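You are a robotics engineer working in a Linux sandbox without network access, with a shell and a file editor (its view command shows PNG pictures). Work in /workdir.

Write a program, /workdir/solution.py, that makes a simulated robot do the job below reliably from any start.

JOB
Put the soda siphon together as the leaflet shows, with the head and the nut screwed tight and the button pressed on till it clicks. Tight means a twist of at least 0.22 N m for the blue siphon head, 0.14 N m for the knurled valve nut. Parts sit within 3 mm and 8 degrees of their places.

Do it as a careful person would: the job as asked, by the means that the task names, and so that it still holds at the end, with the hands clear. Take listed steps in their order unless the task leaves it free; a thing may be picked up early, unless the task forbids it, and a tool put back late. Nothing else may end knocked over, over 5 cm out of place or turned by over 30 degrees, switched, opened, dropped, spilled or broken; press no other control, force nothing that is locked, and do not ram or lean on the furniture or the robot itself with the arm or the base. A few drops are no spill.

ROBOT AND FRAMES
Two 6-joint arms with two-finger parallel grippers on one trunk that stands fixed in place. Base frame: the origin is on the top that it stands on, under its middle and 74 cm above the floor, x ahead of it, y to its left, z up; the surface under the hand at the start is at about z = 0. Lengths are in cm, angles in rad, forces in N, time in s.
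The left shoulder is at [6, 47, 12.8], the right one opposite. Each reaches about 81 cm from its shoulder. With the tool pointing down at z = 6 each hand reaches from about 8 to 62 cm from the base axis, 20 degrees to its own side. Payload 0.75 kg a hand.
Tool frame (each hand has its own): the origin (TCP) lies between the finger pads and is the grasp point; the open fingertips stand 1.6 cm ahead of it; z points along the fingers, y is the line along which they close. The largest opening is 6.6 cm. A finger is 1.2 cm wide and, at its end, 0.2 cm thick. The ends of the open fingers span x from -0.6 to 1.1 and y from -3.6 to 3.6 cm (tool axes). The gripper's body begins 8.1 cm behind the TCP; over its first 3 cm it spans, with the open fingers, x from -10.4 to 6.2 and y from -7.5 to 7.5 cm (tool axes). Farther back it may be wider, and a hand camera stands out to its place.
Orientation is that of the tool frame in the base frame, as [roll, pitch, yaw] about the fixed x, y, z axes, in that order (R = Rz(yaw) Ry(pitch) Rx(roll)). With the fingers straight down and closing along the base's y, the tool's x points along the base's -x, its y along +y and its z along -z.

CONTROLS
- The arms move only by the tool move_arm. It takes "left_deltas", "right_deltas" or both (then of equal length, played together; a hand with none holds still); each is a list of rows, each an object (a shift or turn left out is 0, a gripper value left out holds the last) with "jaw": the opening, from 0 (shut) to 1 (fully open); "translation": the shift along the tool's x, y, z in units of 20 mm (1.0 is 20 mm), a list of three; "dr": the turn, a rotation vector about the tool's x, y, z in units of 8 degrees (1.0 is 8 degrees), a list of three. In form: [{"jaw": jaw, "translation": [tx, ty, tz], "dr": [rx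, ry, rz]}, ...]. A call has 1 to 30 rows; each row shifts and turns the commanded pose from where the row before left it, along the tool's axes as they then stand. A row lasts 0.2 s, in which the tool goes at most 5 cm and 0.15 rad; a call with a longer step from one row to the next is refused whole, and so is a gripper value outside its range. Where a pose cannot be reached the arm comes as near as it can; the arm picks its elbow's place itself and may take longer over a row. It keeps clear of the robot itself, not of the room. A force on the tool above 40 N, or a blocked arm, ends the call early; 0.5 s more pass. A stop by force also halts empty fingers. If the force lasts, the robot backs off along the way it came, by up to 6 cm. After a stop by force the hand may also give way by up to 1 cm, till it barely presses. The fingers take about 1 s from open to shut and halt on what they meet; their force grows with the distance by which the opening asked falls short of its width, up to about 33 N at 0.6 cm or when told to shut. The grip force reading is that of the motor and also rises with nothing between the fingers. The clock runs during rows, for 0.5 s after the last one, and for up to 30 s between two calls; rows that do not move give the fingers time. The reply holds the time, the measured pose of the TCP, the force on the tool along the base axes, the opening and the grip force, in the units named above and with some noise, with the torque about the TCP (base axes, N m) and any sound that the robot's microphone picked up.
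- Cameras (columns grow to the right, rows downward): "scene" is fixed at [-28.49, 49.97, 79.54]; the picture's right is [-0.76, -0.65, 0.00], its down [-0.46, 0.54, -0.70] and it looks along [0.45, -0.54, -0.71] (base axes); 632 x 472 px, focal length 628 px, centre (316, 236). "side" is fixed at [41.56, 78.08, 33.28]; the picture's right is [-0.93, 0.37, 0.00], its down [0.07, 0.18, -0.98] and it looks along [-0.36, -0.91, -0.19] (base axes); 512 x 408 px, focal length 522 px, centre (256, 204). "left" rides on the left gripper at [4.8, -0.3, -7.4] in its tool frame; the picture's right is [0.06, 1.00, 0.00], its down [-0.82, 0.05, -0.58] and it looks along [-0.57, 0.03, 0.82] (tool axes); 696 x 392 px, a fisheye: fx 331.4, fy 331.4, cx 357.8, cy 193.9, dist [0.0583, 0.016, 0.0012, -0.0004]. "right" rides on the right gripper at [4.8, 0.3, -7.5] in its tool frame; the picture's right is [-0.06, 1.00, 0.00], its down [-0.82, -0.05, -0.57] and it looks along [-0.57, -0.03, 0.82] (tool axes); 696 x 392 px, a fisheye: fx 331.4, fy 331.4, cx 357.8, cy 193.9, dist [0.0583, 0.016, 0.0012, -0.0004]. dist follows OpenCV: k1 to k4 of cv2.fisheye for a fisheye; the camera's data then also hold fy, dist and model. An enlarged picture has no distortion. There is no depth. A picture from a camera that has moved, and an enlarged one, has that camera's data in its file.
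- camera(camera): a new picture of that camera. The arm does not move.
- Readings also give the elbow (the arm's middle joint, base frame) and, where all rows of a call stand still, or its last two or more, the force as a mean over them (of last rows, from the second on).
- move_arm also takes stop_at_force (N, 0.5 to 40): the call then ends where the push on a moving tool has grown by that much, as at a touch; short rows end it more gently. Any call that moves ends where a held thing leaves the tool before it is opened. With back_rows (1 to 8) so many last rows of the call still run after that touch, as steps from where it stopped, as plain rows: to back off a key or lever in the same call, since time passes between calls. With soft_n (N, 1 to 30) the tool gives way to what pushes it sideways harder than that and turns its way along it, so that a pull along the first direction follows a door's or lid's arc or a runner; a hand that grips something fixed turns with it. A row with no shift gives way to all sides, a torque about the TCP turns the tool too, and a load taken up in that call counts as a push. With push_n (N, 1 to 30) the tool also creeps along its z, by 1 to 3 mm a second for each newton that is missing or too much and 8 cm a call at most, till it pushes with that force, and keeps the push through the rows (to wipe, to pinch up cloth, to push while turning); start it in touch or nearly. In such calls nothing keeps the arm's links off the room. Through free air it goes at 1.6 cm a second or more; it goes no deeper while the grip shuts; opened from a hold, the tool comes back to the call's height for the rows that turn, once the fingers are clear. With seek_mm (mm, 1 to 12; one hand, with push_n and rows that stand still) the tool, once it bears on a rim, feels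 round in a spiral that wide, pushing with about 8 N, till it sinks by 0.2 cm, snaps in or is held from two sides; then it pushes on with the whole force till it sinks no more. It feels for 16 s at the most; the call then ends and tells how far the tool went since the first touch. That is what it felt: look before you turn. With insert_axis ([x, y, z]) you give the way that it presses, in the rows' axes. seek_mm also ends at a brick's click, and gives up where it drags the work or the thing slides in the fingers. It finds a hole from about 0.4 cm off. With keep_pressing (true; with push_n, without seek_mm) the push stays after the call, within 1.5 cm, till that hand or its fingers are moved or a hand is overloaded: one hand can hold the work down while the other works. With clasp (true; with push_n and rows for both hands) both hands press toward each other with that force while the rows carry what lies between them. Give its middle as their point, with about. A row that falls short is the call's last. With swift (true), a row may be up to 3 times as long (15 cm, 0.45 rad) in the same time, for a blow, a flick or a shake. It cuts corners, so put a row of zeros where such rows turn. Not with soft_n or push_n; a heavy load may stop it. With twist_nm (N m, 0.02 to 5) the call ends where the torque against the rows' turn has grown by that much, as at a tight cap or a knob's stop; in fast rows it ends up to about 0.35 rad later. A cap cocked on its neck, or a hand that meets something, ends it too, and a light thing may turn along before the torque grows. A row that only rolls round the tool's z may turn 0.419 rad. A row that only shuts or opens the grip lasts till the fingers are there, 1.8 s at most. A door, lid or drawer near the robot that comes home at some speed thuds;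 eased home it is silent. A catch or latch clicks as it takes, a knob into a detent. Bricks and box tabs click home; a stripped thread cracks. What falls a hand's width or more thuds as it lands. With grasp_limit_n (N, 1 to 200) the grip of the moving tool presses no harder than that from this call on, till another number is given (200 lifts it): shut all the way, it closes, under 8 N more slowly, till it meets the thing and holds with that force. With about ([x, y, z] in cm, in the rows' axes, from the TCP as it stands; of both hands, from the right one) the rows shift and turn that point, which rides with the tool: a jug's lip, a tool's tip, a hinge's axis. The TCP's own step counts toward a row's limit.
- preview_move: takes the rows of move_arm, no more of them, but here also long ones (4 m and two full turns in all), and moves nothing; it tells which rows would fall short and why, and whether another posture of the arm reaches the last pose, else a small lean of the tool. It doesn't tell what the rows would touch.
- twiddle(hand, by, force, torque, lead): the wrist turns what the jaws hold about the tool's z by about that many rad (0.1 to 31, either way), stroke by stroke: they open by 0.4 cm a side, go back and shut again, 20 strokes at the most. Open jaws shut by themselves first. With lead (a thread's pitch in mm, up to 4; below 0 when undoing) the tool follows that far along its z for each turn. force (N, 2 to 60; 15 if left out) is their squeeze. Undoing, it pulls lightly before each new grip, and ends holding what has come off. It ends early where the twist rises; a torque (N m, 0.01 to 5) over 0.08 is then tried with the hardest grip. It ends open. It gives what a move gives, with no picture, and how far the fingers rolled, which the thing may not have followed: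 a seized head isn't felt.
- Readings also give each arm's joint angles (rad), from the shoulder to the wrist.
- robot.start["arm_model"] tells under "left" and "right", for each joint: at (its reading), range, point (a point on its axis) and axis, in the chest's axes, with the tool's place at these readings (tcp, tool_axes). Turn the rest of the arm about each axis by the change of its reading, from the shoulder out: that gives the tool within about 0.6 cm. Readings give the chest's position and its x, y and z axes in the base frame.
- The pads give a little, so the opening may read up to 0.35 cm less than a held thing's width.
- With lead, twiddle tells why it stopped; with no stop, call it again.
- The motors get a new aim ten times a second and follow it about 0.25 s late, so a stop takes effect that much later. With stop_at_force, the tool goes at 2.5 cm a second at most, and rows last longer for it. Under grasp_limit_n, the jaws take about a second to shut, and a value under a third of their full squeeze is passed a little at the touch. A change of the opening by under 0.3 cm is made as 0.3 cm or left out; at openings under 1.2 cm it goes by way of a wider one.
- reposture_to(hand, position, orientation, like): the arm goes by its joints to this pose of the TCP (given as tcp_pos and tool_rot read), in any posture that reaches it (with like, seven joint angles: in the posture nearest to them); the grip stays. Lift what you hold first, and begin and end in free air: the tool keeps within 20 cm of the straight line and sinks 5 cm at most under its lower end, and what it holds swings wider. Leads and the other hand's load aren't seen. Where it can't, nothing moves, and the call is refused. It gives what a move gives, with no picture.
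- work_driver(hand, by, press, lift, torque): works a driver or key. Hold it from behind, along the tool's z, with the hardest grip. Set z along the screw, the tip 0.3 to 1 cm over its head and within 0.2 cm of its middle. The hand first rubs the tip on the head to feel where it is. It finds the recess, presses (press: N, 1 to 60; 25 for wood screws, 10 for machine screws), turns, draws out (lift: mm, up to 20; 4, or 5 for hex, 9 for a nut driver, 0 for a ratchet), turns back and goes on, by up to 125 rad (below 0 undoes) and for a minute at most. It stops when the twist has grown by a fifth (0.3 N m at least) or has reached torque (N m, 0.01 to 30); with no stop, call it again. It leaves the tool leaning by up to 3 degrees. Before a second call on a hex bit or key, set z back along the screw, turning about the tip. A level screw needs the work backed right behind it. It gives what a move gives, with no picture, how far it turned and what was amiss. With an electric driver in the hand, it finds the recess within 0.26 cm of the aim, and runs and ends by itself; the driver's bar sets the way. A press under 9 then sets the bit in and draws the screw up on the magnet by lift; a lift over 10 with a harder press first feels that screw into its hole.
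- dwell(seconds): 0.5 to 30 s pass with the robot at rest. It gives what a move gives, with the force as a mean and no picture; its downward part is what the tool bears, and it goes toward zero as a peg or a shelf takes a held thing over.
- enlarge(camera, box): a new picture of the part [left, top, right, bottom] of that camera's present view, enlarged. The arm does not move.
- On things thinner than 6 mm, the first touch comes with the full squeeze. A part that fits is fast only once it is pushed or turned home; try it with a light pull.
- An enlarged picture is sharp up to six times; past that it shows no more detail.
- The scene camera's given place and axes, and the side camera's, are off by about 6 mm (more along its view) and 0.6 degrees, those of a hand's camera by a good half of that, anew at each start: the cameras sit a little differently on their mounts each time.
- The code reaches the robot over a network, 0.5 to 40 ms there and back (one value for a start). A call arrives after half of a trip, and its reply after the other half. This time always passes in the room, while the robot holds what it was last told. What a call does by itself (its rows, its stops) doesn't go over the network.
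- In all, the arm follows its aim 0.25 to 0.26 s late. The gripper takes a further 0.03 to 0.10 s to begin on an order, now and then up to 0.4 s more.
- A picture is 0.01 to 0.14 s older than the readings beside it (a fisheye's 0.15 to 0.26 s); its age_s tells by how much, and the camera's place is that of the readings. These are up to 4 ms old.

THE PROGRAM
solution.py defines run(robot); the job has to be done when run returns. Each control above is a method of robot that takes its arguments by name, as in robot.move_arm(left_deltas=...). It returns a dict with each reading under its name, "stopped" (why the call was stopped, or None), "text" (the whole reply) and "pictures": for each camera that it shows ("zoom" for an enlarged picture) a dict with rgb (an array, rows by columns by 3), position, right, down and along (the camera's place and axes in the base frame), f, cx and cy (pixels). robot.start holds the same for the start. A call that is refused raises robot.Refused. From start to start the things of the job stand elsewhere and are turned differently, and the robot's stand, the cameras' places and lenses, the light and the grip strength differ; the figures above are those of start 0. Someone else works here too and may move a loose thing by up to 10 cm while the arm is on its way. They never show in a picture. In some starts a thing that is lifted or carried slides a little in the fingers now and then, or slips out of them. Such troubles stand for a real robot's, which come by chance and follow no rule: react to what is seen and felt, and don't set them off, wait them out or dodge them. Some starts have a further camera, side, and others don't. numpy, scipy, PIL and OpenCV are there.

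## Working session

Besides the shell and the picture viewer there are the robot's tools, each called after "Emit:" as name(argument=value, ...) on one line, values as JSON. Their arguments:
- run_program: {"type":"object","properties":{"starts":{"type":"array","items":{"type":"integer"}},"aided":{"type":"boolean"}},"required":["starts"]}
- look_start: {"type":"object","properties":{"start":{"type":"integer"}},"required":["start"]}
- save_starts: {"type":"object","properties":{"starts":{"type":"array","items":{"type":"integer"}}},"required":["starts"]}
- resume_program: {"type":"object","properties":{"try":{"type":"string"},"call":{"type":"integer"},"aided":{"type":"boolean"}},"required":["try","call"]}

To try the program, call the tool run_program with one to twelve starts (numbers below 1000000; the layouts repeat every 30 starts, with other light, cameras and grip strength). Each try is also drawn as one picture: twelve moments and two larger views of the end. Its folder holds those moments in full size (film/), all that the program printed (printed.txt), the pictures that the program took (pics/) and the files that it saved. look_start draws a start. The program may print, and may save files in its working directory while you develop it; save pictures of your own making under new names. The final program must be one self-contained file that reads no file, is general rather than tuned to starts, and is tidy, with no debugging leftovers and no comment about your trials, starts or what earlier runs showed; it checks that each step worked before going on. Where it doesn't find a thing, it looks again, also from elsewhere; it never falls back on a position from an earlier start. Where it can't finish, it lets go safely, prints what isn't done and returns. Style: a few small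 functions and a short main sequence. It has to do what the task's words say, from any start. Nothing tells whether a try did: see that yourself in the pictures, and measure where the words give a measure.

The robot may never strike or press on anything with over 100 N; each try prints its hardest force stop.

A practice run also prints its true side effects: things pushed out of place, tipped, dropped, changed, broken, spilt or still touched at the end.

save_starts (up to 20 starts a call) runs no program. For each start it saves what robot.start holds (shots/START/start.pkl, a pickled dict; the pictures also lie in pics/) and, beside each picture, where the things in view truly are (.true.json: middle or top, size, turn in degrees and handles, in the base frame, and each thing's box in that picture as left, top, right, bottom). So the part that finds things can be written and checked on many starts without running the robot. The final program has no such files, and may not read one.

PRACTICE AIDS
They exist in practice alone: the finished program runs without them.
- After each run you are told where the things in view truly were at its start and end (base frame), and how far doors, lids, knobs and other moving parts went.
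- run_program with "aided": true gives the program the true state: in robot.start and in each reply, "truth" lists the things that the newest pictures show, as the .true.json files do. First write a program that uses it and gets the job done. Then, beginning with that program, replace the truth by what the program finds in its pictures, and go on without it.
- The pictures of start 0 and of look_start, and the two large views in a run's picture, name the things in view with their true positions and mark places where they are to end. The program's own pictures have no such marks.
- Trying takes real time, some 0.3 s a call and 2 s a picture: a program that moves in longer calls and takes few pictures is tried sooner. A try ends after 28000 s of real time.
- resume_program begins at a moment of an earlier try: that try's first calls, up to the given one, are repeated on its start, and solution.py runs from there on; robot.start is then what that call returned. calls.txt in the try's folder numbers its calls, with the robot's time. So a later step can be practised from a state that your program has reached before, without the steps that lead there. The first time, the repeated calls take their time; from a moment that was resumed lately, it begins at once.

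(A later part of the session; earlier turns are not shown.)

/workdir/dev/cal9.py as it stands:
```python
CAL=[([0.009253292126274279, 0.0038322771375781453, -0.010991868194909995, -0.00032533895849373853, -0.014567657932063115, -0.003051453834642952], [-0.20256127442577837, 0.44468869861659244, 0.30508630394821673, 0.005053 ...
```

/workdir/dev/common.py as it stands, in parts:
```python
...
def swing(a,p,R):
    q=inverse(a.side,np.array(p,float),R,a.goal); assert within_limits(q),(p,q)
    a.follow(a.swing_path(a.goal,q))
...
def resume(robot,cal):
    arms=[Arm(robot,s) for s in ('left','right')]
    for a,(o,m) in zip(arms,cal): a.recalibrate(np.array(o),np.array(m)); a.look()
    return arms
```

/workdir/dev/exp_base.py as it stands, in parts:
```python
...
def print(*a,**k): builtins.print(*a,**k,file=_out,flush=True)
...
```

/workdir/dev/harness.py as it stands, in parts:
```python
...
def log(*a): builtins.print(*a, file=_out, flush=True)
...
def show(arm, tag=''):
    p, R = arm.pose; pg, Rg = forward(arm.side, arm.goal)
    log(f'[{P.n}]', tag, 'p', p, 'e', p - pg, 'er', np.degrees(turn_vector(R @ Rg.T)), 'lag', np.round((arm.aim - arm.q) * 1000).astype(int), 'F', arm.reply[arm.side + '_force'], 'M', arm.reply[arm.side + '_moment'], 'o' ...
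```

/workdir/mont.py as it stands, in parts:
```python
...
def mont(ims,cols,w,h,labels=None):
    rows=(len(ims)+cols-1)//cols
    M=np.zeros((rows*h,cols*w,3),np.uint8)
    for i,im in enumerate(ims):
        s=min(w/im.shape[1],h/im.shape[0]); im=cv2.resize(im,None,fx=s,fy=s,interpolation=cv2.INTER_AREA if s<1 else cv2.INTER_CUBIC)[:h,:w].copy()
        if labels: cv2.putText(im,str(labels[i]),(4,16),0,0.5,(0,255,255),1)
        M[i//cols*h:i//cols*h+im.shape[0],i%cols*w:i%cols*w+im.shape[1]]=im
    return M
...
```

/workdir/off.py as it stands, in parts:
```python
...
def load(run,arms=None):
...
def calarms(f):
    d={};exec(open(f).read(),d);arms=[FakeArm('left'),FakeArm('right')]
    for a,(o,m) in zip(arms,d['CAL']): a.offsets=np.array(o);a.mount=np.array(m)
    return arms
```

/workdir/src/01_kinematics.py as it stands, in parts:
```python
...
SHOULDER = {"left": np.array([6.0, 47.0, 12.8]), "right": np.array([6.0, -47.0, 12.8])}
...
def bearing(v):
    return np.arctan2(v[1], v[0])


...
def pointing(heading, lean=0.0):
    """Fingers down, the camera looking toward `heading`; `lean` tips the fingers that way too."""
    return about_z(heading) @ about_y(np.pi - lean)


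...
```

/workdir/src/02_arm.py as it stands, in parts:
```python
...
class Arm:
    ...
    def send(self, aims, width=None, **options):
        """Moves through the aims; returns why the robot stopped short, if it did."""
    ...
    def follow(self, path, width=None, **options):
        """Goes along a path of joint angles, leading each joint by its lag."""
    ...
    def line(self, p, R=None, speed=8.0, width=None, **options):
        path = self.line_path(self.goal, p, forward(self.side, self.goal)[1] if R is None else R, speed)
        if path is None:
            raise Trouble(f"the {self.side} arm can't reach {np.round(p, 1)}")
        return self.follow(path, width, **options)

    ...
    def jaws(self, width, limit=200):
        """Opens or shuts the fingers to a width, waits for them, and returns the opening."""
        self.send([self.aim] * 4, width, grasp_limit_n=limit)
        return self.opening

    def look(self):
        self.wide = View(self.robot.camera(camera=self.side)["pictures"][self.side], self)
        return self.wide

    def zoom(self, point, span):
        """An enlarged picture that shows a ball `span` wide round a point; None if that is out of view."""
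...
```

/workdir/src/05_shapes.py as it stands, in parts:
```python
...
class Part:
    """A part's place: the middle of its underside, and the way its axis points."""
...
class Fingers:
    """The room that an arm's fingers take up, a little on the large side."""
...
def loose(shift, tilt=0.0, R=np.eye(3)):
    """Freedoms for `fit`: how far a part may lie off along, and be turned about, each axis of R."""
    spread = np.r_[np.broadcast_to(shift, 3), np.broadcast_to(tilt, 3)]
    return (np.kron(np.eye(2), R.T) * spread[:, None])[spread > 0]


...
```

```bash
cd /workdir; cat b.sh dev/harness.py dev/common.py dev/cal9.py off.py mont.py; ls dev runs
```

```text
#!/bin/bash
# dev build: src/0*.py + harness + experiment
cd /workdir; cat src/[0-8]*.py dev/harness.py "$@" > solution.py; python3 -m py_compile solution.py


# ---- DEV HARNESS
import builtins, pickle, time, traceback
_out = open('out.txt', 'w')
np.set_printoptions(precision=2, suppress=True, linewidth=200)
def log(*a): builtins.print(*a, file=_out, flush=True)
class Proxy:
    def __init__(s, robot):
        s._r = robot; s.start = robot.start; s.Refused = robot.Refused; s.log = [('start', {}, dict(robot.start))]; s.n = 0; s.truth = {}; s.t = 0
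        s._t(robot.start)
    def _t(s, r):
        for t in r.get('truth') or []: s.truth[t['name'].split()[-1]] = t
        s.t = r.get('time_s', s.t)
    def __getattr__(s, name):
        f = getattr(s._r, name)
        def g(**k):
            s.n += 1
            try: r = f(**k)
            except s.Refused as e:
                log(f'[{s.n}] REFUSED', name, e); raise
            r2 = dict(r)
            if r.get('pictures'): r2['pictures'] = {c: {a: b for a, b in p.items() if a != 'rgb'} for c, p in r['pictures'].items()}
            s.log.append((name, dict(k, n=s.n), r2)); s._t(r)
            if r.get('stopped'): log(f'[{s.n}] STOPPED', r['stopped'])
            for l in r['text'].split('\n'):
                if 'sound' in l.lower() or 'heard' in l.lower(): log(f'[{s.n}] SOUND', l)
            return r
        return g
def run(robot):
    global P
    P = Proxy(robot); t0 = time.time()
    try: experiment(P)
    except Exception: log(traceback.format_exc()); builtins.print(traceback.format_exc()[-600:])
    finally:
        pickle.dump(P.log, open('log.pkl', 'wb')); log('wall %.0f s cpu %.0f s' % (time.time() - t0, time.process_time()))
def show(arm, tag=''):
    p, R = arm.pose; pg, Rg = forward(arm.side, arm.goal)
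    log(f'[{P.n}]', tag, 'p', p, 'e', p - pg, 'er', np.degrees(turn_vector(R @ Rg.T)), 'lag', np.round((arm.aim - arm.q) * 1000).astype(int), 'F', arm.reply[arm.side + '_force'], 'M', arm.reply[arm.side + '_moment'], 'o', arm.opening, arm.reply[arm.side + '_gripper_force'])
def survey(robot):
    arms=[Arm(robot,s) for s in ('left','right')]; views=[]
    for a in arms: a.follow(a.swing_path(a.goal,PARK))
    for a in arms:
        for q in SURVEY:
            a.follow(a.swing_path(a.goal,np.array(q))); a.send([a.aim]); views.append(a.look())
        a.follow(a.swing_path(a.goal,PARK))
    log(calibrate(arms,views))
    for a in arms: log(a.side,np.degrees(a.offsets),a.mount[:3],np.degrees(a.mount[3:]))
    log('CAL',[(a.offsets.tolist(),a.mount.tolist()) for a in arms])
    return arms,views
def swing(a,p,R):
    q=inverse(a.side,np.array(p,float),R,a.goal); assert within_limits(q),(p,q)
    a.follow(a.swing_path(a.goal,q))
def T(name): return np.array(P.truth[name]['centre'],float)
def resume(robot,cal):
    arms=[Arm(robot,s) for s in ('left','right')]
    for a,(o,m) in zip(arms,cal): a.recalibrate(np.array(o),np.array(m)); a.look()
    return arms
CAL=[([0.009253292126274279, 0.0038322771375781453, -0.010991868194909995, -0.00032533895849373853, -0.014567657932063115, -0.003051453834642952], [-0.20256127442577837, 0.44468869861659244, 0.30508630394821673, 0.005053489293177945, -0.0024080312615767604, -0.0005903113596823512]), ([-0.007859974688242621, 0.00027687159215609677, -0.00034388373261194064, -0.01526645787078669, 0.032887202503477736, -0.051788096694770976], [0.4132887487824439, -0.08180751429573421, -0.5538687102622485, 0.001235569745827468, 0.002936381385570122, -0.0014124265359975973])]
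# offline helpers
import glob,pickle,sys,time,json,os
for f in sorted(glob.glob('/workdir/src/[0-8]*.py')): exec(compile(open(f).read(),f,'exec'))
np.set_printoptions(precision=2,suppress=True,linewidth=200)
from mont import mont
class FakeArm(Arm):
    def __init__(s,side):
        s.side=side;s.offsets=np.zeros(6);s.mount=np.zeros(6);s.aim=s.goal=np.zeros(6);s.load=0;s.way=np.zeros(6)
def load(run,arms=None):
    "all pictures of a run as Views (attribute n = call number)"
    log=pickle.load(open(run+'/log.pkl','rb'));arms=arms or [FakeArm('left'),FakeArm('right')];views=[];truth={};files=[f for f in sorted(glob.glob(run+'/pics/*.png'),key=lambda f:int(os.path.basename(f).split('_')[0])) if not os.path.basename(f).startswith('000_')]
    files=files[len(files)-sum(n in('camera','enlarge') for n,_,_ in log):]
    for i,(name,k,r) in enumerate(log):
        if 'left_tcp_pos' in r:
            for a in arms: a.note(r)
        for t in r.get('truth') or []: truth[t['name'].split()[-1]]=t
        if name in('camera','enlarge'):
            c='zoom' if name=='enlarge' else k['camera'];p=dict(r['pictures'][c])
            f=files.pop(0);assert f.endswith(c+'.png'),(f,c)
            if 'rgb' not in p: p['rgb']=cv2.imread(f)[...,::-1].copy()
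            arm={'left':arms[0],'right':arms[1]}.get(k['camera'])
            v=View(p,arm);v.n=k.get('n',i);v.file=f;v.cam=k['camera'];v.truth=dict(truth);v.opening=arm.opening if arm else None;views.append(v)
    return arms,views,truth
def draw(v,parts,blockers=(),im=None,col=(0,255,0)):
    im=np.ascontiguousarray(np.clip(255*(v.rgb[...,::-1]/255.)**.8,0,255).astype(np.uint8)) if im is None else im
    for p in parts:
        pts,_=p.edges(v,[b for b in list(blockers)+list(parts) if b is not p])
        for u in v.project(pts): cv2.circle(im,(int(round(u[0]*4)),int(round(u[1]*4))),5,col,-1,cv2.LINE_AA,2)
    return im
def calarms(f):
    d={};exec(open(f).read(),d);arms=[FakeArm('left'),FakeArm('right')]
    for a,(o,m) in zip(arms,d['CAL']): a.offsets=np.array(o);a.mount=np.array(m)
    return arms
import numpy as np,cv2,sys
def mont(ims,cols,w,h,labels=None):
    rows=(len(ims)+cols-1)//cols
    M=np.zeros((rows*h,cols*w,3),np.uint8)
    for i,im in enumerate(ims):
        s=min(w/im.shape[1],h/im.shape[0]); im=cv2.resize(im,None,fx=s,fy=s,interpolation=cv2.INTER_AREA if s<1 else cv2.INTER_CUBIC)[:h,:w].copy()
        if labels: cv2.putText(im,str(labels[i]),(4,16),0,0.5,(0,255,255),1)
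        M[i//cols*h:i//cols*h+im.shape[0],i%cols*w:i%cols*w+im.shape[1]]=im
    return M
if __name__=="__main__":
    out,cols,w=sys.argv[1],int(sys.argv[2]),int(sys.argv[3])
    fs=sys.argv[4:]
    ims=[cv2.imread(f) for f in fs]
    h=int(w*max(i.shape[0]/i.shape[1] for i in ims))
    cv2.imwrite(out,mont(ims,cols,w,h,[f.split('/')[-1][:-4] for f in fs]))
dev:
cal9.py
cam.py
common.py
e1.py
e2.py
e3.py
e4.py
e5.py
e6.py
exp_base.py
harness.py
kin.py

runs:
003_start10
004_start10
005_start10
006_start10
006_start9
007_start17
007_start4
007_start9
008_start2
008_start9
009_start9
010_start9
```

View /workdir/start0/pics/000_scene.png

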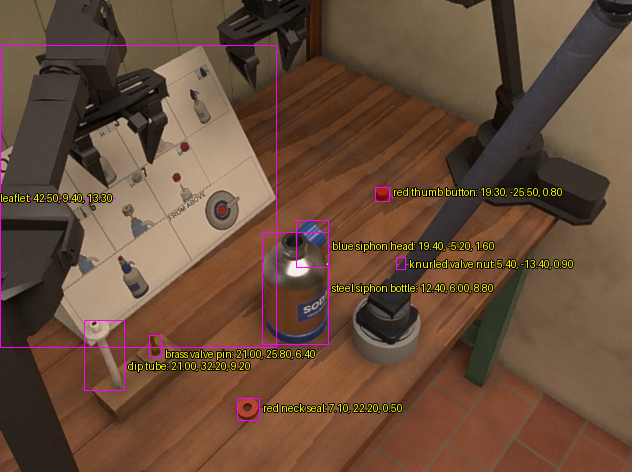

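```bash
cd /workdir; ls runs/009_start9 runs/009_start9/pics | head -80; cat runs/009_start9/out.txt | head -30; python3 - <<'E'
import json
print(json.dumps(json.load(open('shots/9/pics/000_scene.true.json')),indent=0)[:3000])
E
```

```text
runs/009_start9:
calls.txt
film
film.png
log.pkl
out.txt
pics
printed.txt
solution.py

runs/009_start9/pics:
000_left.json
000_left.png
000_right.json
000_right.png
000_scene.json
000_scene.png
000_side.json
000_side.png
010_left.json
010_left.png
014_left.json
014_left.png
018_left.json
018_left.png
022_left.json
022_left.png
026_left.json
026_left.png
029_left.json
029_left.png
033_left.json
033_left.png
037_left.json
037_left.png
045_right.json
045_right.png
049_right.json
049_right.png
053_right.json
053_right.png
057_right.json
057_right.png
061_right.json
061_right.png
064_right.json
064_right.png
068_right.json
068_right.png
072_right.json
072_right.png
081_zoom.json
081_zoom.png
087_zoom.json
087_zoom.png
093_zoom.json
093_zoom.png
099_zoom.json
099_zoom.png
108_zoom.json
108_zoom.png
114_zoom.json
114_zoom.png
120_zoom.json
120_zoom.png
121_zoom.json
121_zoom.png
122_zoom.json
122_zoom.png
123_zoom.json
123_zoom.png
(104, np.float64(0.09771781629083895))
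left [ 0.53  0.22 -0.63 -0.02 -0.83 -0.17] [-0.2   0.44  0.31] [ 0.29 -0.14 -0.03]
right [-0.45  0.02 -0.02 -0.87  1.88 -2.97] [ 0.41 -0.08 -0.55] [ 0.07  0.17 -0.08]
CAL [([0.009253292126274279, 0.0038322771375781453, -0.010991868194909995, -0.00032533895849373853, -0.014567657932063115, -0.003051453834642952], [-0.20256127442577837, 0.44468869861659244, 0.30508630394821673, 0.005053489293177945, -0.0024080312615767604, -0.0005903113596823512]), ([-0.007859974688242621, 0.00027687159215609677, -0.00034388373261194064, -0.01526645787078669, 0.032887202503477736, -0.051788096694770976], [0.4132887487824439, -0.08180751429573421, -0.5538687102622485, 0.001235569745827468, 0.002936381385570122, -0.0014124265359975973])]
[62]  p [20.48 33.91 22.54] e [-0.03 -0.05  0.04] er [-0.12 -0.31 -0.22] lag [ -1 -14   1  -1  -3  -4] F [5.2, -3.9, 4.4] M [0.11, 0.21, 0.04] o 6.61 0.1
[67]  p [ 8.82 11.35 22.42] e [ 0.01 -0.05  0.06] er [-0.02 -0.23  0.23] lag [ -6  -3   5   1  -7 -10] F [-0.8, -2.3, 5.5] M [0.3, 0.15, 0.04] o 6.61 0.0
[72]  p [21.09 20.27  7.96] e [0.17 0.18 0.19] er [-0.24 -0.08 -0.06] lag [ 5  8 -1 -4 -7  6] F [-1.0, -1.4, 6.4] M [0.27, 0.2, 0.07] o 6.61 0.1
[77]  p [27.38 11.51  9.94] e [0.11 0.15 0.15] er [-0.12 -0.07 -0.06] lag [ 7  1 -1 -3 -6  8] F [0.1, 0.8, 6.2] M [0.24, 0.18, 0.01] o 6.61 0.1
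[84]  p [15.22 -5.2   7.14] e [-0.15  0.05 -0.01] er [ 0.14 -0.26  0.58] lag [-2 -3 -1  1 -1 -1] F [1.7, 1.0, 6.0] M [-0.38, 0.09, -0.03] o 6.61 0.0
[89]  p [18.16  3.82  7.22] e [ 0.05 -0.11  0.12] er [ 0.31  0.22 -0.48] lag [ 0  1 -8 -2  0 -1] F [-0.5, 1.6, 5.3] M [-0.43, 0.04, 0.01] o 6.61 0.1
[94]  p [24.94  1.33  8.38] e [ 0.05 -0.15 -0.08] er [ 0.24 -0.08 -0.18] lag [-2 -2 -8 -1  3  0] F [-0.6, 1.4, 6.7] M [-0.48, 0.12, 0.01] o 6.61 0.0
Traceback (most recent call last):
  File "solution.py", line 486, in run
    try: experiment(P)
         ~~~~~~~~~~^^^
  File "solution.py", line 524, in experiment
    shot(R,neck,6,1.5,1.15,20)
    ~~~~^^^^^^^^^^^^^^^^^^^^^^
  File "solution.py", line 512, in shot
    swing(a,at_height(forward(a.side,a.goal)[0],max(24,p[2])),forward(a.side,a.goal)[1]); swing(a,at_height(p,max(24,p[2])),Rt); a.line(p); a.send([a.aim]); show(a)
                                                                                                                                 ~~~~~~^^^
  File "solution.py", line 248, in line
    raise Trouble(f"the {self.side} arm can't reach {np.round(p, 1)}")
<run_path>.Trouble: the right arm can't reach [ 8.1 -1.1 17.5]

wall 169 s cpu 16 s
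{
"time_s": 0.0,
"things": [
{
"name": "steel siphon bottle",
"centre": [
8.9,
10.2,
8.8
],
"size": [
9.6,
9.4,
17.5
],
"yaw": 88.0,
"tilt": 0,
"foot_top_z": [
0.0,
17.5
],
"box": [
295,
313,
350,
397
]
},
{
"name": "dip tube",
"centre": [
21.0,
32.2,
9.2
],
"size": [
2.9,
2.9,
17.6
],
"yaw": -90.0,
"tilt": 0,
"foot_top_z": [
0.4,
18.0
],
"box": [
167,
386,
194,
432
]
},
{
"name": "red neck seal",
"centre": [
21.5,
18.6,
0.5
],
"size": [
3.0,
3.0,
0.9
],
"yaw": -153.0,
"tilt": 0,
"foot_top_z": [
0.0,
0.9
],
"box": [
232,
366,
248,
383
]
},
{
"name": "brass valve pin",
"centre": [
21.0,
25.8,
6.4
],
"size": [
1.1,
1.1,
4.7
],
"yaw": -90.0,
"tilt": 0,
"foot_top_z": [
4.0,
8.7
],
"box": [
210,
385,
218,
400
]
},
{
"name": "blue siphon head",
"centre": [
28.0,
9.5,
1.6
],
"size": [
8.4,
4.9,
6.6
],
"yaw": -85.0,
"tilt": 105,
"foot_top_z": [
-2.8,
6.1
],
"box": [
215,
305,
255,
339
]
},
{
"name": "knurled valve nut",
"centre": [
18.6,
5.7,
0.9
],
"size": [
3.2,
3.2,
1.7
],
"yaw": 35.0,
"tilt": 0,
"foot_top_z": [
0.0,
1.7
],
"box": [
283,
321,
300,
338
]
},
{
"name": "red thumb button",
"centre": [
15.7,
-4.1,
0.8
],
"size": [
2.6,
2.6,
1.6
],
"yaw": 11.0,
"tilt": 0,
"foot_top_z": [
0.0,
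1.7
],
"box": [
324,
294,
336,
308
]
}
]
}
```

```bash
cd /workdir; python3 - <<'E'
import json,glob,numpy as np
S={'L':np.array([6,47.]),'R':np.array([6,-47.])}
for n in range(30):
    T={}
    for f in glob.glob(f'shots/{n}/pics/*.true.json'):
        for t in json.load(open(f))['things']: T[t['name'].split()[-1]]=t
    s=f'{n:2d} '
    for k in ['bottle','tube','seal','head','nut','button']:
        if k in T:
            c=np.array(T[k]['centre'][:2]); s+=f"{k[:4]}({c[0]:3.0f},{c[1]:3.0f}) {np.linalg.norm(c-S['L']):2.0f}/{np.linalg.norm(c-S['R']):2.0f} "
        else: s+=f"{k[:4]}(   ?   )       "
    s+= 'leaf %s'%np.round(T['leaflet']['centre'][:2]) if 'leaflet' in T else ''
    print(s)
E
cat dev/e6.py
```

```text
 0 bott( 12,  6) 41/53 tube( 21, 32) 21/81 seal(  7, 22) 25/69 head( 19, -5) 54/44 nut(  5,-13) 60/34 butt( 19,-26) 74/25 leaf [42.  9.]
 1 bott(  9, 29) 19/76 tube( 21, 32) 21/81 seal( 30, 11) 44/63 head(  5, 15) 32/62 nut( 18, -7) 55/42 butt( 12, -7) 55/40 
 2 bott( 14, -2) 50/45 tube(  4,-27) 74/20 seal(  3, -8) 55/39 head( 20, 10) 39/59 nut( 19, 21) 30/69 butt( 27, 21) 34/71 
 3 bott( 29, -1) 53/51 tube( 21, 22) 29/71 seal( 15, -2) 50/46 head(  1,-16) 63/32 nut( 24,-38) 86/20 butt( 17,-32) 80/18 
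 4 bott( 25, 14) 39/64 tube( 16, 22) 27/70 seal(  4, 10) 37/57 head(  8,-28) 75/19 nut( -2,-32) 79/17 butt( 19,-16) 64/34 leaf [44.  6.]
 5 bott( 19, 29) 23/77 tube(  9,-22) 69/25 seal( 22,-15) 64/36 head( 16, -2) 50/46 nut( 12,  6) 41/53 butt( 33, 26) 34/77 
 6 bott( 28, 14) 39/65 tube( 21, 32) 21/81 seal( 15,  4) 43/52 head(  5,-31) 78/16 nut( 16, -1) 49/47 butt( 15,-18) 65/30 leaf [50.  1.]
 7 bott( 15,  8) 41/55 tube( 21, 32) 21/81 seal( 38, 24) 39/78 head( 26,-15) 65/38 nut(  3,-13) 60/34 butt( 21,-31) 79/22 leaf [45. -2.]
 8 bott( 28, 10) 43/62 tube( 21, 32) 21/81 seal( 35, 26) 36/79 head( 18,-19) 67/30 nut( 32, -2) 56/52 butt( 10,  3) 44/51 leaf [48.  2.]
 9 bott(  9, 10) 37/57 tube( 21, 32) 21/81 seal( 22, 19) 32/67 head( 28, 10) 43/61 nut( 19,  6) 43/54 butt( 16, -4) 52/44 
10 bott( 10,-12) 59/35 tube( 21, 22) 29/71 seal( 11, 18) 29/66 head( 16,-30) 78/19 nut( 24,  0) 50/50 butt( 28,-14) 65/39 
11 bott( 22, -6) 55/44 tube( 21, 32) 21/81 seal( 15, 31) 18/79 head(  1,-24) 71/24 nut( 18,  8) 41/56 butt( 30,-17) 68/39 leaf [45.  3.]
12 bott(  7, 15) 32/62 tube( 21, 32) 21/81 seal(  2, 27) 20/74 head( 25, 14) 38/64 nut( 15,-15) 62/34 butt( 18, -8) 57/41 
13 bott( 30,-16) 67/39 tube( 14,-27) 75/21 seal( 19,-14) 62/36 head( 15, 10) 38/58 nut(  4, 22) 25/70 butt( 25, 25) 29/75 
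14 bott( 28,  6) 47/57 tube( 21, 22) 29/71 seal( 13, 31) 17/78 head( 18,-15) 63/34 nut( 18,-25) 73/25 butt( -0,-18) 65/30 leaf [ 49. -13.]
15 bott( 29, 21) 35/72 tube( 21, 32) 21/81 seal( 10, 12) 35/59 head(  2,-10) 57/37 nut( 16, 10) 38/58 butt( 22,  4) 46/53 
16 bott( 18,  4) 45/52 tube( 16, 27) 22/75 seal(  7,  8) 39/55 head(  8,-18) 66/29 nut( 10,-31) 78/17 butt(  2,-29) 76/18 leaf [38. 13.]
17 bott( 13,  5) 43/52 tube( 21, 22) 29/71 seal(  1, 26) 22/73 head( 32, -6) 59/48 nut(  6, -7) 54/40 butt( 19,-20) 69/30 leaf [ 49. -18.]
18 bott( 15,-34) 82/16 tube(  4,-27) 74/20 seal( 10,  6) 41/54 head( 22, 23) 29/72 nut( 24, -8) 59/43 butt( 12, 27) 21/74 
19 bott( 19,  4) 44/53 tube( 16, 27) 22/75 seal(  8,  4) 43/51 head( 19,-14) 62/36 nut( -2,-32) 79/17 butt(  4, -7) 54/40 leaf [42.  2.]
20 bott( 16, 12) 36/60 tube( 16, 32) 18/80 seal(  0, 25) 23/72 head( 16, -8) 56/41 nut( 27,  8) 45/59 butt(  9,-20) 68/27 leaf [43.  5.]
21 bott(  1, 27) 20/74 tube( 16, 32) 18/80 seal( 25,  2) 48/53 head( 15,-14) 61/34 nut( 23,  9) 42/59 butt(  7, -7) 54/40 leaf [45. 17.]
22 bott(  3, 28) 20/75 tube(  4,-27) 74/20 seal( 26,  1) 50/52 head( 12, 11) 37/58 nut( 18, 38) 15/86 butt( 21, 19) 32/67 
23 bott( 21,-16) 65/34 tube( 21, 32) 21/81 seal( 32, 20) 37/72 head(  2,-32) 79/16 nut( 22,  3) 47/53 butt( 11, -6) 53/41 
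24 bott( 13, 15) 33/62 tube( 21, 32) 21/81 seal( 24, 15) 37/65 head( 11,-17) 64/30 nut( 19, -6) 55/43 butt( 24,  2) 49/52 leaf [47. 14.]
25 bott( 29, 32) 28/82 tube( 21, 32) 21/81 seal(  6, 31) 16/78 head( 22,  7) 43/56 nut(  8,  8) 39/56 butt( 11, -2) 49/45 
26 bott(  7, 25) 22/72 tube( 21, 22) 29/71 seal( 23,  4) 46/54 head(  9,-33) 80/15 nut( 12,  8) 39/56 butt(  8,-13) 60/34 leaf [ 45. -16.]
27 bott( 32,-34) 85/29 tube( 21, 22) 29/71 seal(  4, 22) 25/70 head( 20, -7) 56/42 nut(  8, -9) 56/38 butt( 20,-21) 69/30 
28 bott(  1,-15) 63/32 tube( 21, 32) 21/81 seal( 10, 13) 35/60 head( 27,  4) 48/55 nut( 12, -8) 56/39 butt( 18, -7) 55/42 leaf [48.  5.]
29 bott( 10,-12) 59/36 tube( 16, 22) 27/70 seal( 12, -2) 49/46 head( 16,-30) 77/20 nut( -5,-24) 72/25 butt( 24,-13) 63/38 leaf [40. -3.]
def experiment(robot):
    L,R=resume(robot,CAL)
    def shot(a,tgt,span,p,lean,pre=None):
        tgt=np.array(tgt,float);p=np.array(p,float)
        Rt=pointing(bearing(tgt-p),lean)
        if pre is not None: swing(a,at_height(p,pre),Rt)
        swing(a,p,Rt); a.send([a.aim]); show(a); a.zoom(tgt,span)
    tube=np.array([21,32.2,16.3]); pin=np.array([21,25.8,6.6]); neck=np.array([8.9,10.2,16])
    shot(R,neck,6,[14,0,15],0.85,26); R.zoom(neck-[0,0,7],22)
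    shot(R,tube,5,[22,18,13],0.9,26)
    shot(R,pin,6,[21.5,16,6.5],0.75); R.zoom(np.array([21,32.2,3]),10)
    R.line(at_height(R.pose[0],24))
    shot(R,[28,9.5,2.4],11,[27.5,8,11],0.0,24)
    shot(R,[28,9.5,2.4],9,[27,-1,4],0.7)
    shot(R,[18.6,5.7,.9],5,[19,-2,3.5],0.7)
    R.line(at_height(R.pose[0],24))
```

```bash
cd /workdir; cat > dev/e7.py <<'E'
def experiment(robot):
    L,R=resume(robot,CAL)
    a=L
    b=np.array([8.9,10.2,0.])
    h=bearing(b-SHOULDER['left'])
    Rt=pointing(h,0.0)
    swing(a,b+[0,0,27],Rt); a.send([a.aim]); show(a)
    v=a.zoom(b+[0,0,17],8)
    B=fit(v,Part('bottle',b),loose([.6,.6,.2]),[Fingers(a)]); log(B.p,B.quality)
    g=B.at(17.1)-Rt@[0.25,0,0]
    a.line(g+[0,0,3]); a.line(g,speed=3); show(a)
    log(a.jaws(0)); show(a)
    r=robot.dwell(seconds=1); log(r['text'])
    for dz in (0.5,1,2,3):
        a.line(g+[0,0,dz],speed=3); show(a,dz)
    r=robot.dwell(seconds=1); log(r['text'])
    a.look()
    robot.camera(camera='side')
    g2=g+[4,8,0]
    a.line(g2+[0,0,3],speed=6); show(a)
    for dz in (2,1,0.5,0,-0.3):
        a.line(g2+[0,0,dz],speed=3); show(a,dz)
    # twist on the table
    for dz in (0,-0.5,-1.0):
        a.line(g2+[0,0,dz],speed=3)
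        for k in range(4):
            q=a.goal.copy(); q[5]+=0.04*(1 if dz!=-0.5 else -1); a.follow([q]); show(a,f'tw {dz}')
    a.line(g2); a.jaws(6.6); a.line(g2+[0,0,8]); a.look()
E
./b.sh dev/common.py dev/cal9.py dev/e7.py
```

```text
(no output)
```

Emit:
resume_program(try="runs/009_start9", call=57, aided=true)

```text
start 9: the program ran to its end; ended at 154 s after 43 calls; force stops 0; side effects: none; picture: runs/011_start9/film.png
truly, at the start (base frame, cm): steel siphon bottle middle [8.9, 10.2, 8.8], turned 88.0 degrees; dip tube middle [21.0, 32.2, 9.2], turned -90.0 degrees; red neck seal middle [21.5, 18.6, 0.5], turned -153.0 degrees; brass valve pin middle [21.0, 25.8, 6.4], turned -90.0 degrees; blue siphon head middle [28.0, 9.5, 1.6], turned -85.0 degrees; knurled valve nut middle [18.6, 5.7, 0.9], turned 35.0 degrees; red thumb button middle [15.7, -4.1, 0.8], turned 11.0 degrees
truly, at the end (base frame, cm): steel siphon bottle middle [12.6, 18.5, 8.8], turned 91.0 degrees; dip tube middle [21.0, 32.2, 9.2], turned -90.0 degrees; red neck seal middle [21.5, 18.6, 0.5], turned -153.0 degrees; brass valve pin middle [21.0, 25.8, 6.4], turned -90.0 degrees; blue siphon head middle [28.0, 9.5, 1.6], turned -85.0 degrees; knurled valve nut middle [18.6, 5.7, 0.9], turned 35.0 degrees; red thumb button middle [15.7, -4.1, 0.8], turned 11.0 degrees; leaflet middle [45.7, 11.1, 13.3], turned -88.0 degrees
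```

```bash
cd /workdir; cat runs/011_start9/out.txt; cat runs/011_start9/printed.txt | tail -5
```

```text
[6]  p [ 8.77 10.11 27.19] e [-0.13 -0.09  0.19] er [-0.57  0.15  0.19] lag [  2   1 -13   0  -2  -2] F [0.4, 11.3, -5.0] M [0.34, 0.09, -0.04] o 6.61 0.1
[ 9.03 10.11 -0.02] 0.7111475925779184
[9]  p [ 8.99  9.9  17.12] e [-0.07  0.03  0.04] er [-0.05  0.07 -0.1 ] lag [ 2  0  0  2 -6 -3] F [0.8, -0.7, 5.5] M [0.37, -0.04, -0.01] o 6.61 0.0
3.46
[10]  p [ 8.99  9.93 17.03] e [-0.07  0.06 -0.05] er [-0.03 -0.11 -0.22] lag [ 1  0 -3  5 -3 -3] F [2.5, -8.3, 12.0] M [0.5, -0.04, -0.06] o 3.46 26.0
time_s: 121.9
left_tcp_pos: [9.27, 10.54, 16.85]
left_tool_rot: [3.14, -0.021, 1.658]
left_force: [1.8, -7.1, 12.6]
left_mean force: [1.92, -7.41, 12.48]
left_moment: [0.5, -0.01, -0.04]
left_opening: 3.46
left_gripper_force: 25.8
left_joint angles: [1.482, 0.054, 0.0, 1.705, -0.002, 1.403, -0.002]
left_elbow: [6.69, 39.51, 42.4]
right_tcp_pos: [33.77, -33.48, 30.18]
right_tool_rot: [3.072, -0.026, -3.119]
right_force: [-2.2, -0.6, 1.0]
right_mean force: [-2.18, -1.19, 0.72]
right_moment: [0.03, -0.04, 0.06]
right_opening: 6.61
right_gripper_force: 0.0
right_joint angles: [0.405, -0.143, 0.0, 1.487, 0.077, 1.796, 0.4]
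right_elbow: [7.5, -46.41, 43.29]
chest position: [-0.01, 0.01, 12.8]
chest axes: [[1.0, 0.0, 0.0], [0.0, 1.0, 0.0], [0.0, 0.0, 1.0]]
[12] 0.5 p [ 8.95 10.02 17.22] e [-0.11  0.15 -0.35] er [ 0.65  0.01 -0.22] lag [ -6  -6 -22   4   4  -3] F [-2.2, 15.6, -9.5] M [-0.33, -0.14, 0.04] o 3.46 25.9
[13] 1 p [ 8.99 10.02 17.67] e [-0.07  0.16 -0.41] er [ 0.98  0.15 -0.22] lag [ -4 -40 -19   2  -1   0] F [-1.7, -1.3, -12.3] M [-0.32, -0.13, 0.03] o 3.46 26.3
[14] 2 p [ 9.02  9.89 18.67] e [-0.04  0.02 -0.41] er [0.92 0.15 0.07] lag [ -4 -43 -15   2  -1   2] F [-1.0, -1.5, -13.0] M [-0.33, -0.01, -0.01] o 3.46 26.2
[15] 3 p [ 9.16  9.91 19.54] e [ 0.1   0.05 -0.54] er [1.03 0.22 0.36] lag [  1 -44 -18   1   1   2] F [-0.4, -2.7, -13.2] M [-0.39, -0.01, 0.05] o 3.46 25.9
time_s: 128.4
left_tcp_pos: [9.45, 10.5, 19.43]
left_tool_rot: [-3.139, -0.038, 1.668]
left_force: [-0.8, -5.0, -11.6]
left_mean force: [-0.68, -3.86, -12.43]
left_moment: [-0.37, -0.05, 0.04]
left_opening: 3.46
left_gripper_force: 26.3
left_joint angles: [1.477, 0.054, 0.0, 1.618, 0.002, 1.51, 0.002]
left_elbow: [6.7, 39.39, 42.4]
right_tcp_pos: [33.81, -33.47, 30.13]
right_tool_rot: [3.074, -0.028, -3.119]
right_force: [-2.1, -1.1, -0.2]
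right_mean force: [-2.2, -0.95, -0.1]
right_moment: [0.04, 0.02, 0.0]
right_opening: 6.61
right_gripper_force: 0.1
right_joint angles: [0.405, -0.143, 0.0, 1.489, 0.077, 1.796, 0.4]
right_elbow: [7.5, -46.41, 43.29]
chest position: [-0.01, 0.01, 12.8]
chest axes: [[1.0, 0.0, 0.0], [0.0, 1.0, 0.0], [0.0, 0.0, 1.0]]
[19]  p [13.14 17.87 19.63] e [ 0.09  0.01 -0.45] er [ 0.77  0.11 -0.1 ] lag [ -2 -37  -2  -2  -4   0] F [2.3, -15.4, -0.2] M [0.3, 0.12, 0.08] o 3.46 25.7
[20] 2 p [12.9  17.92 18.67] e [-0.16  0.05 -0.41] er [ 0.56 -0.18 -0.1 ] lag [-5 -5 -7  2 -1 -4] F [1.3, -2.3, 1.7] M [0.32, 0.21, -0.01] o 3.46 25.4
[21] 1 p [12.99 17.91 17.82] e [-0.06  0.05 -0.25] er [ 0.26  0.02 -0.16] lag [-6 -2 -5  4 -1 -3] F [-1.1, 0.0, 2.9] M [0.34, 0.0, 0.03] o 3.46 25.8
[22] 0.5 p [12.97 17.98 17.32] e [-0.08  0.11 -0.26] er [ 0.26  0.02 -0.16] lag [-6  0 -7  4 -1 -3] F [-1.3, 0.3, 2.2] M [0.39, -0.01, -0.01] o 3.46 25.9
[23] 0 p [13.01 17.92 17.09] e [-0.04  0.05  0.01] er [ 0.25  0.13 -0.16] lag [ -4  -1   3   2 -11  -1] F [-1.1, -2.1, 13.3] M [0.54, -0.25, 0.08] o 3.46 26.5
[24] -0.3 p [12.97 17.93 17.08] e [-0.08  0.06  0.3 ] er [-0.31 -0.02  0.41] lag [ -5   9   3   2 -10  -5] F [-0.9, -4.5, 19.5] M [0.57, -0.17, 0.03] o 3.46 25.6
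[26] tw 0 p [13.06 17.93 17.09] e [0.01 0.06 0.01] er [ 0.14  0.05 -0.39] lag [  5   1 -15  -3   1  11] F [-1.8, 10.3, -7.7] M [-0.42, -0.14, -0.05] o 3.46 26.0
[27] tw 0 p [13.07 17.83 17.07] e [ 0.02 -0.03 -0.  ] er [-0.   -0.21 -0.28] lag [  1   0 -15   1  -4   6] F [0.0, 5.0, 1.8] M [0.38, 0.39, -0.07] o 3.46 26.0
[28] tw 0 p [13.07 17.73 17.07] e [ 0.02 -0.13 -0.  ] er [-0.18 -0.19  0.01] lag [ -6  -1 -14   6  -2   1] F [-3.9, 11.2, -3.5] M [0.42, -0.01, -0.06] o 3.46 26.7
[29] tw 0 p [13.15 17.83 17.08] e [ 0.1  -0.03 -0.  ] er [-0.24 -0.17 -0.28] lag [ -2 -25   0   5   9  10] F [3.0, -15.6, 2.0] M [-0.18, -0.21, -0.1] o 3.46 26.2
[31] tw -0.5 p [13.15 17.83 17.06] e [ 0.1  -0.03  0.48] er [-0.94 -0.45  1.61] lag [  4  14   4   7  -4 -32] F [1.2, -0.4, 19.9] M [0.28, 0.01, 0.42] o 3.46 25.8
[32] tw -0.5 p [13.1  17.88 17.07] e [0.05 0.02 0.49] er [-0.8  -0.32  1.1 ] lag [  4  14   5   5   3 -23] F [2.2, -1.9, 13.8] M [-0.14, -0.31, 0.33] o 3.46 25.9
[33] tw -0.5 p [13.08 17.87 17.07] e [0.03 0.01 0.49] er [-0.8  -0.34  0.98] lag [  3  14   5   6  -7 -22] F [1.6, 1.0, 20.0] M [0.33, 0.16, 0.32] o 3.46 26.0
[34] tw -0.5 p [13.09 17.84 17.07] e [ 0.04 -0.02  0.49] er [-0.92 -0.36  1.39] lag [  3  14   4   6  -5 -29] F [1.9, -1.2, 19.3] M [0.38, 0.2, 0.36] o 3.46 26.3
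[36] tw -1.0 p [13.07 17.82 17.05] e [ 0.02 -0.04  0.98] er [-1.19 -0.41 -1.02] lag [ -4  21  14   5 -16  20] F [1.7, -1.6, 28.7] M [0.52, -0.06, -0.31] o 3.46 25.6
[37] tw -1.0 p [13.07 17.67 17.06] e [ 0.02 -0.2   0.98] er [-1.72 -0.37 -1.08] lag [-4 21 13  2 -8 22] F [0.7, -5.2, 29.2] M [0.45, -0.23, -0.28] o 3.46 25.9
[38] tw -1.0 p [13.09 17.62 17.06] e [ 0.04 -0.24  0.98] er [-1.8  -0.53 -1.31] lag [-5 21 13  4 -6 24] F [0.7, -2.6, 26.5] M [0.38, 0.03, -0.36] o 3.42 26.1
[39] tw -1.0 p [13.11 17.59 17.1 ] e [ 0.06 -0.27  1.02] er [-1.94 -0.7  -1.19] lag [-6 22 14  7 -4 21] F [0.6, -2.2, 22.2] M [0.25, -0.08, -0.32] o 3.38 26.2
wall 58 s cpu 1 s
```

View /workdir/runs/011_start9/film.png

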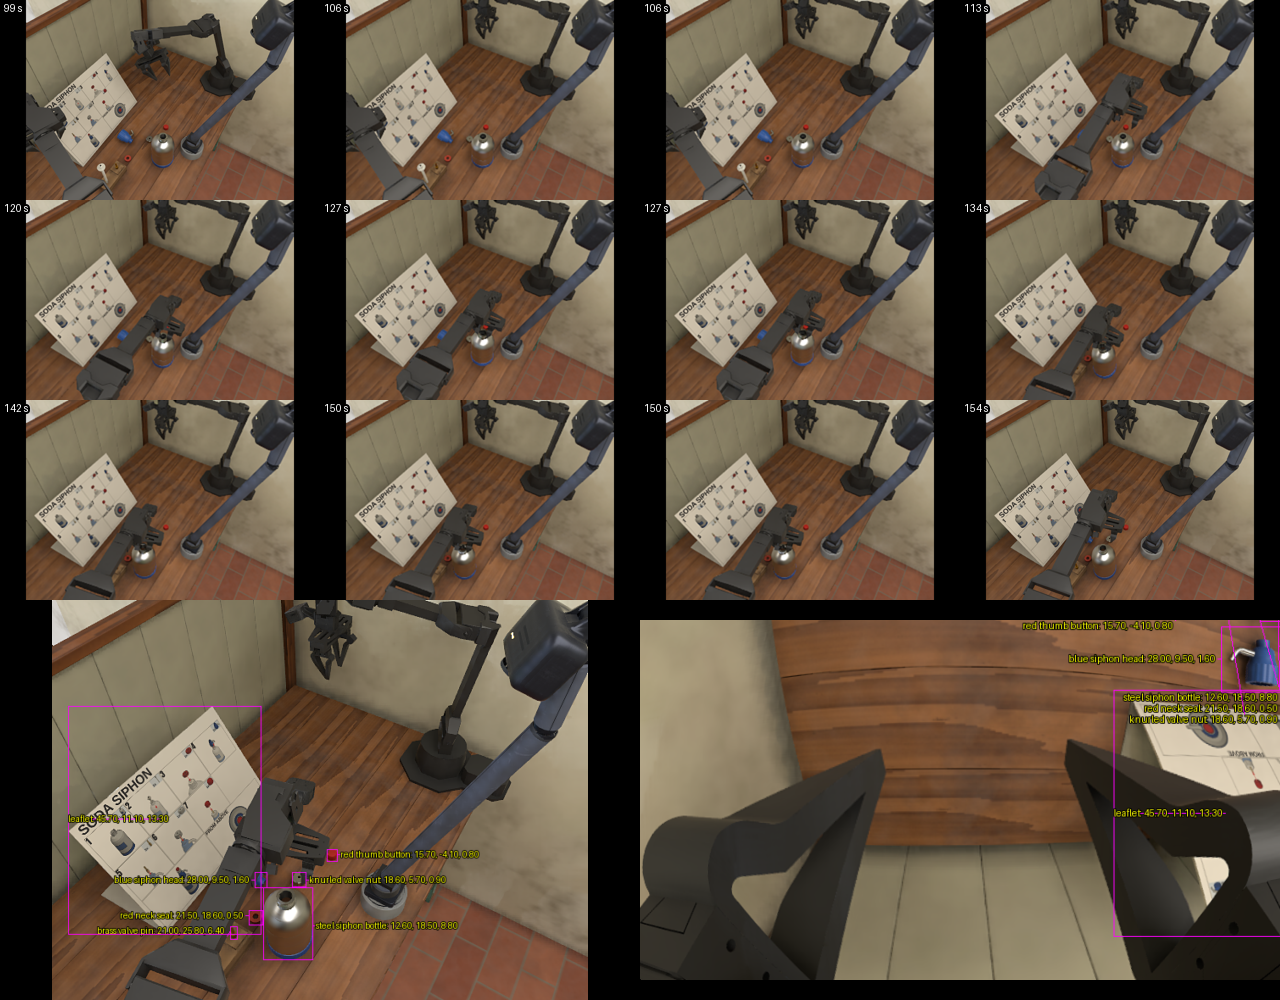

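```bash
cd /workdir
python3 - <<'E'
from off import *
arms=calarms('dev/cal9.py')
arms,views,truth=load('runs/009_start9',arms)
cv2.imwrite('v/a.jpg',mont([v.rgb[...,::-1] for v in views[:16]],4,400,226,list(range(16))))
for v in views[:16]: print(v.cam,v.c,v.tool[0])
E
```

```text
left [25.08  8.3  36.69] [25.16  8.4  28.23]
left [26.    5.75 33.02] [23.56  4.8  24.97]
left [21.35 27.93 32.25] [21.81 25.13 24.33]
left [13.83 10.1  38.65] [13.29  4.46 32.46]
left [ 9.4  11.18 39.11] [11.81  6.12 32.82]
left [17.76  3.89 35.14] [18.67  4.06 26.72]
left [13.74  0.59 33.12] [17.39  4.05 26.28]
left [25.27  6.21 32.05] [22.7  10.91 25.44]
right [25.88 -9.3  37.35] [25.89 -9.82 27.87]
right [27.28 -7.15 33.89] [24.48 -6.36 24.82]
right [ 21.09 -29.17  33.22] [ 21.68 -26.43  24.13]
right [ 14.53 -11.63  39.48] [14.08 -5.55 32.22]
right [  9.5  -12.38  39.31] [12.22 -7.17 31.83]
right [18.33 -4.6  35.82] [19.29 -5.44 26.41]
right [14.13 -0.86 33.73] [18.15 -5.34 26.26]
right [26.02 -6.57 32.33] [ 22.93 -12.29  25.3 ]
```

View /workdir/v/a.jpg

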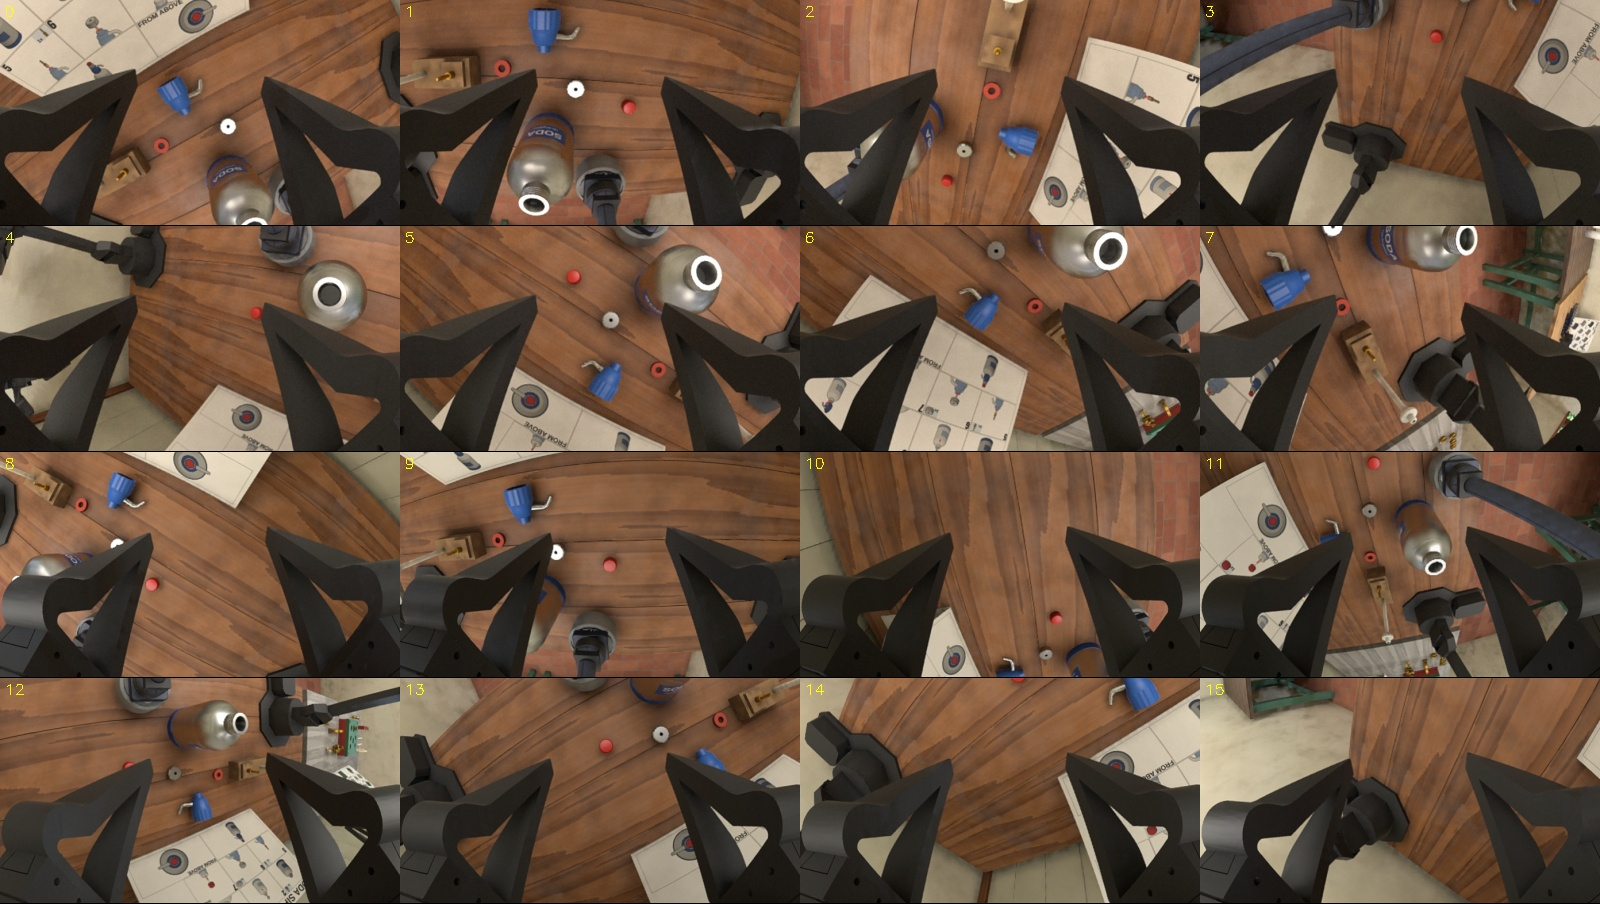

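```bash
cd /workdir; python3 - <<'E'
from off import *
ims=[]
for run in ('runs/009_start9','runs/008_start2'):
  arms,views,truth=load(run)
  for k in (0,8):
    vs=views[k:k+8]
    red=np.array([v.rgb[...,0] for v in vs])
    m=np.sort(red,axis=0)[-3]
    for box in ((200,100,280,180),(420,100,500,180)):
        ims.append(cv2.resize(cv2.cvtColor(m,8)[box[1]:box[3],box[0]:box[2]],None,fx=4,fy=4,interpolation=cv2.INTER_NEAREST))
cv2.imwrite('v/a.jpg',mont(ims,4,320,320))
E
```

```text
Traceback (most recent call last):
  File "<stdin>", line 7, in <module>
ValueError: setting an array element with a sequence. The requested array has an inhomogeneous shape after 1 dimensions. The detected shape was (8,) + inhomogeneous part.
```

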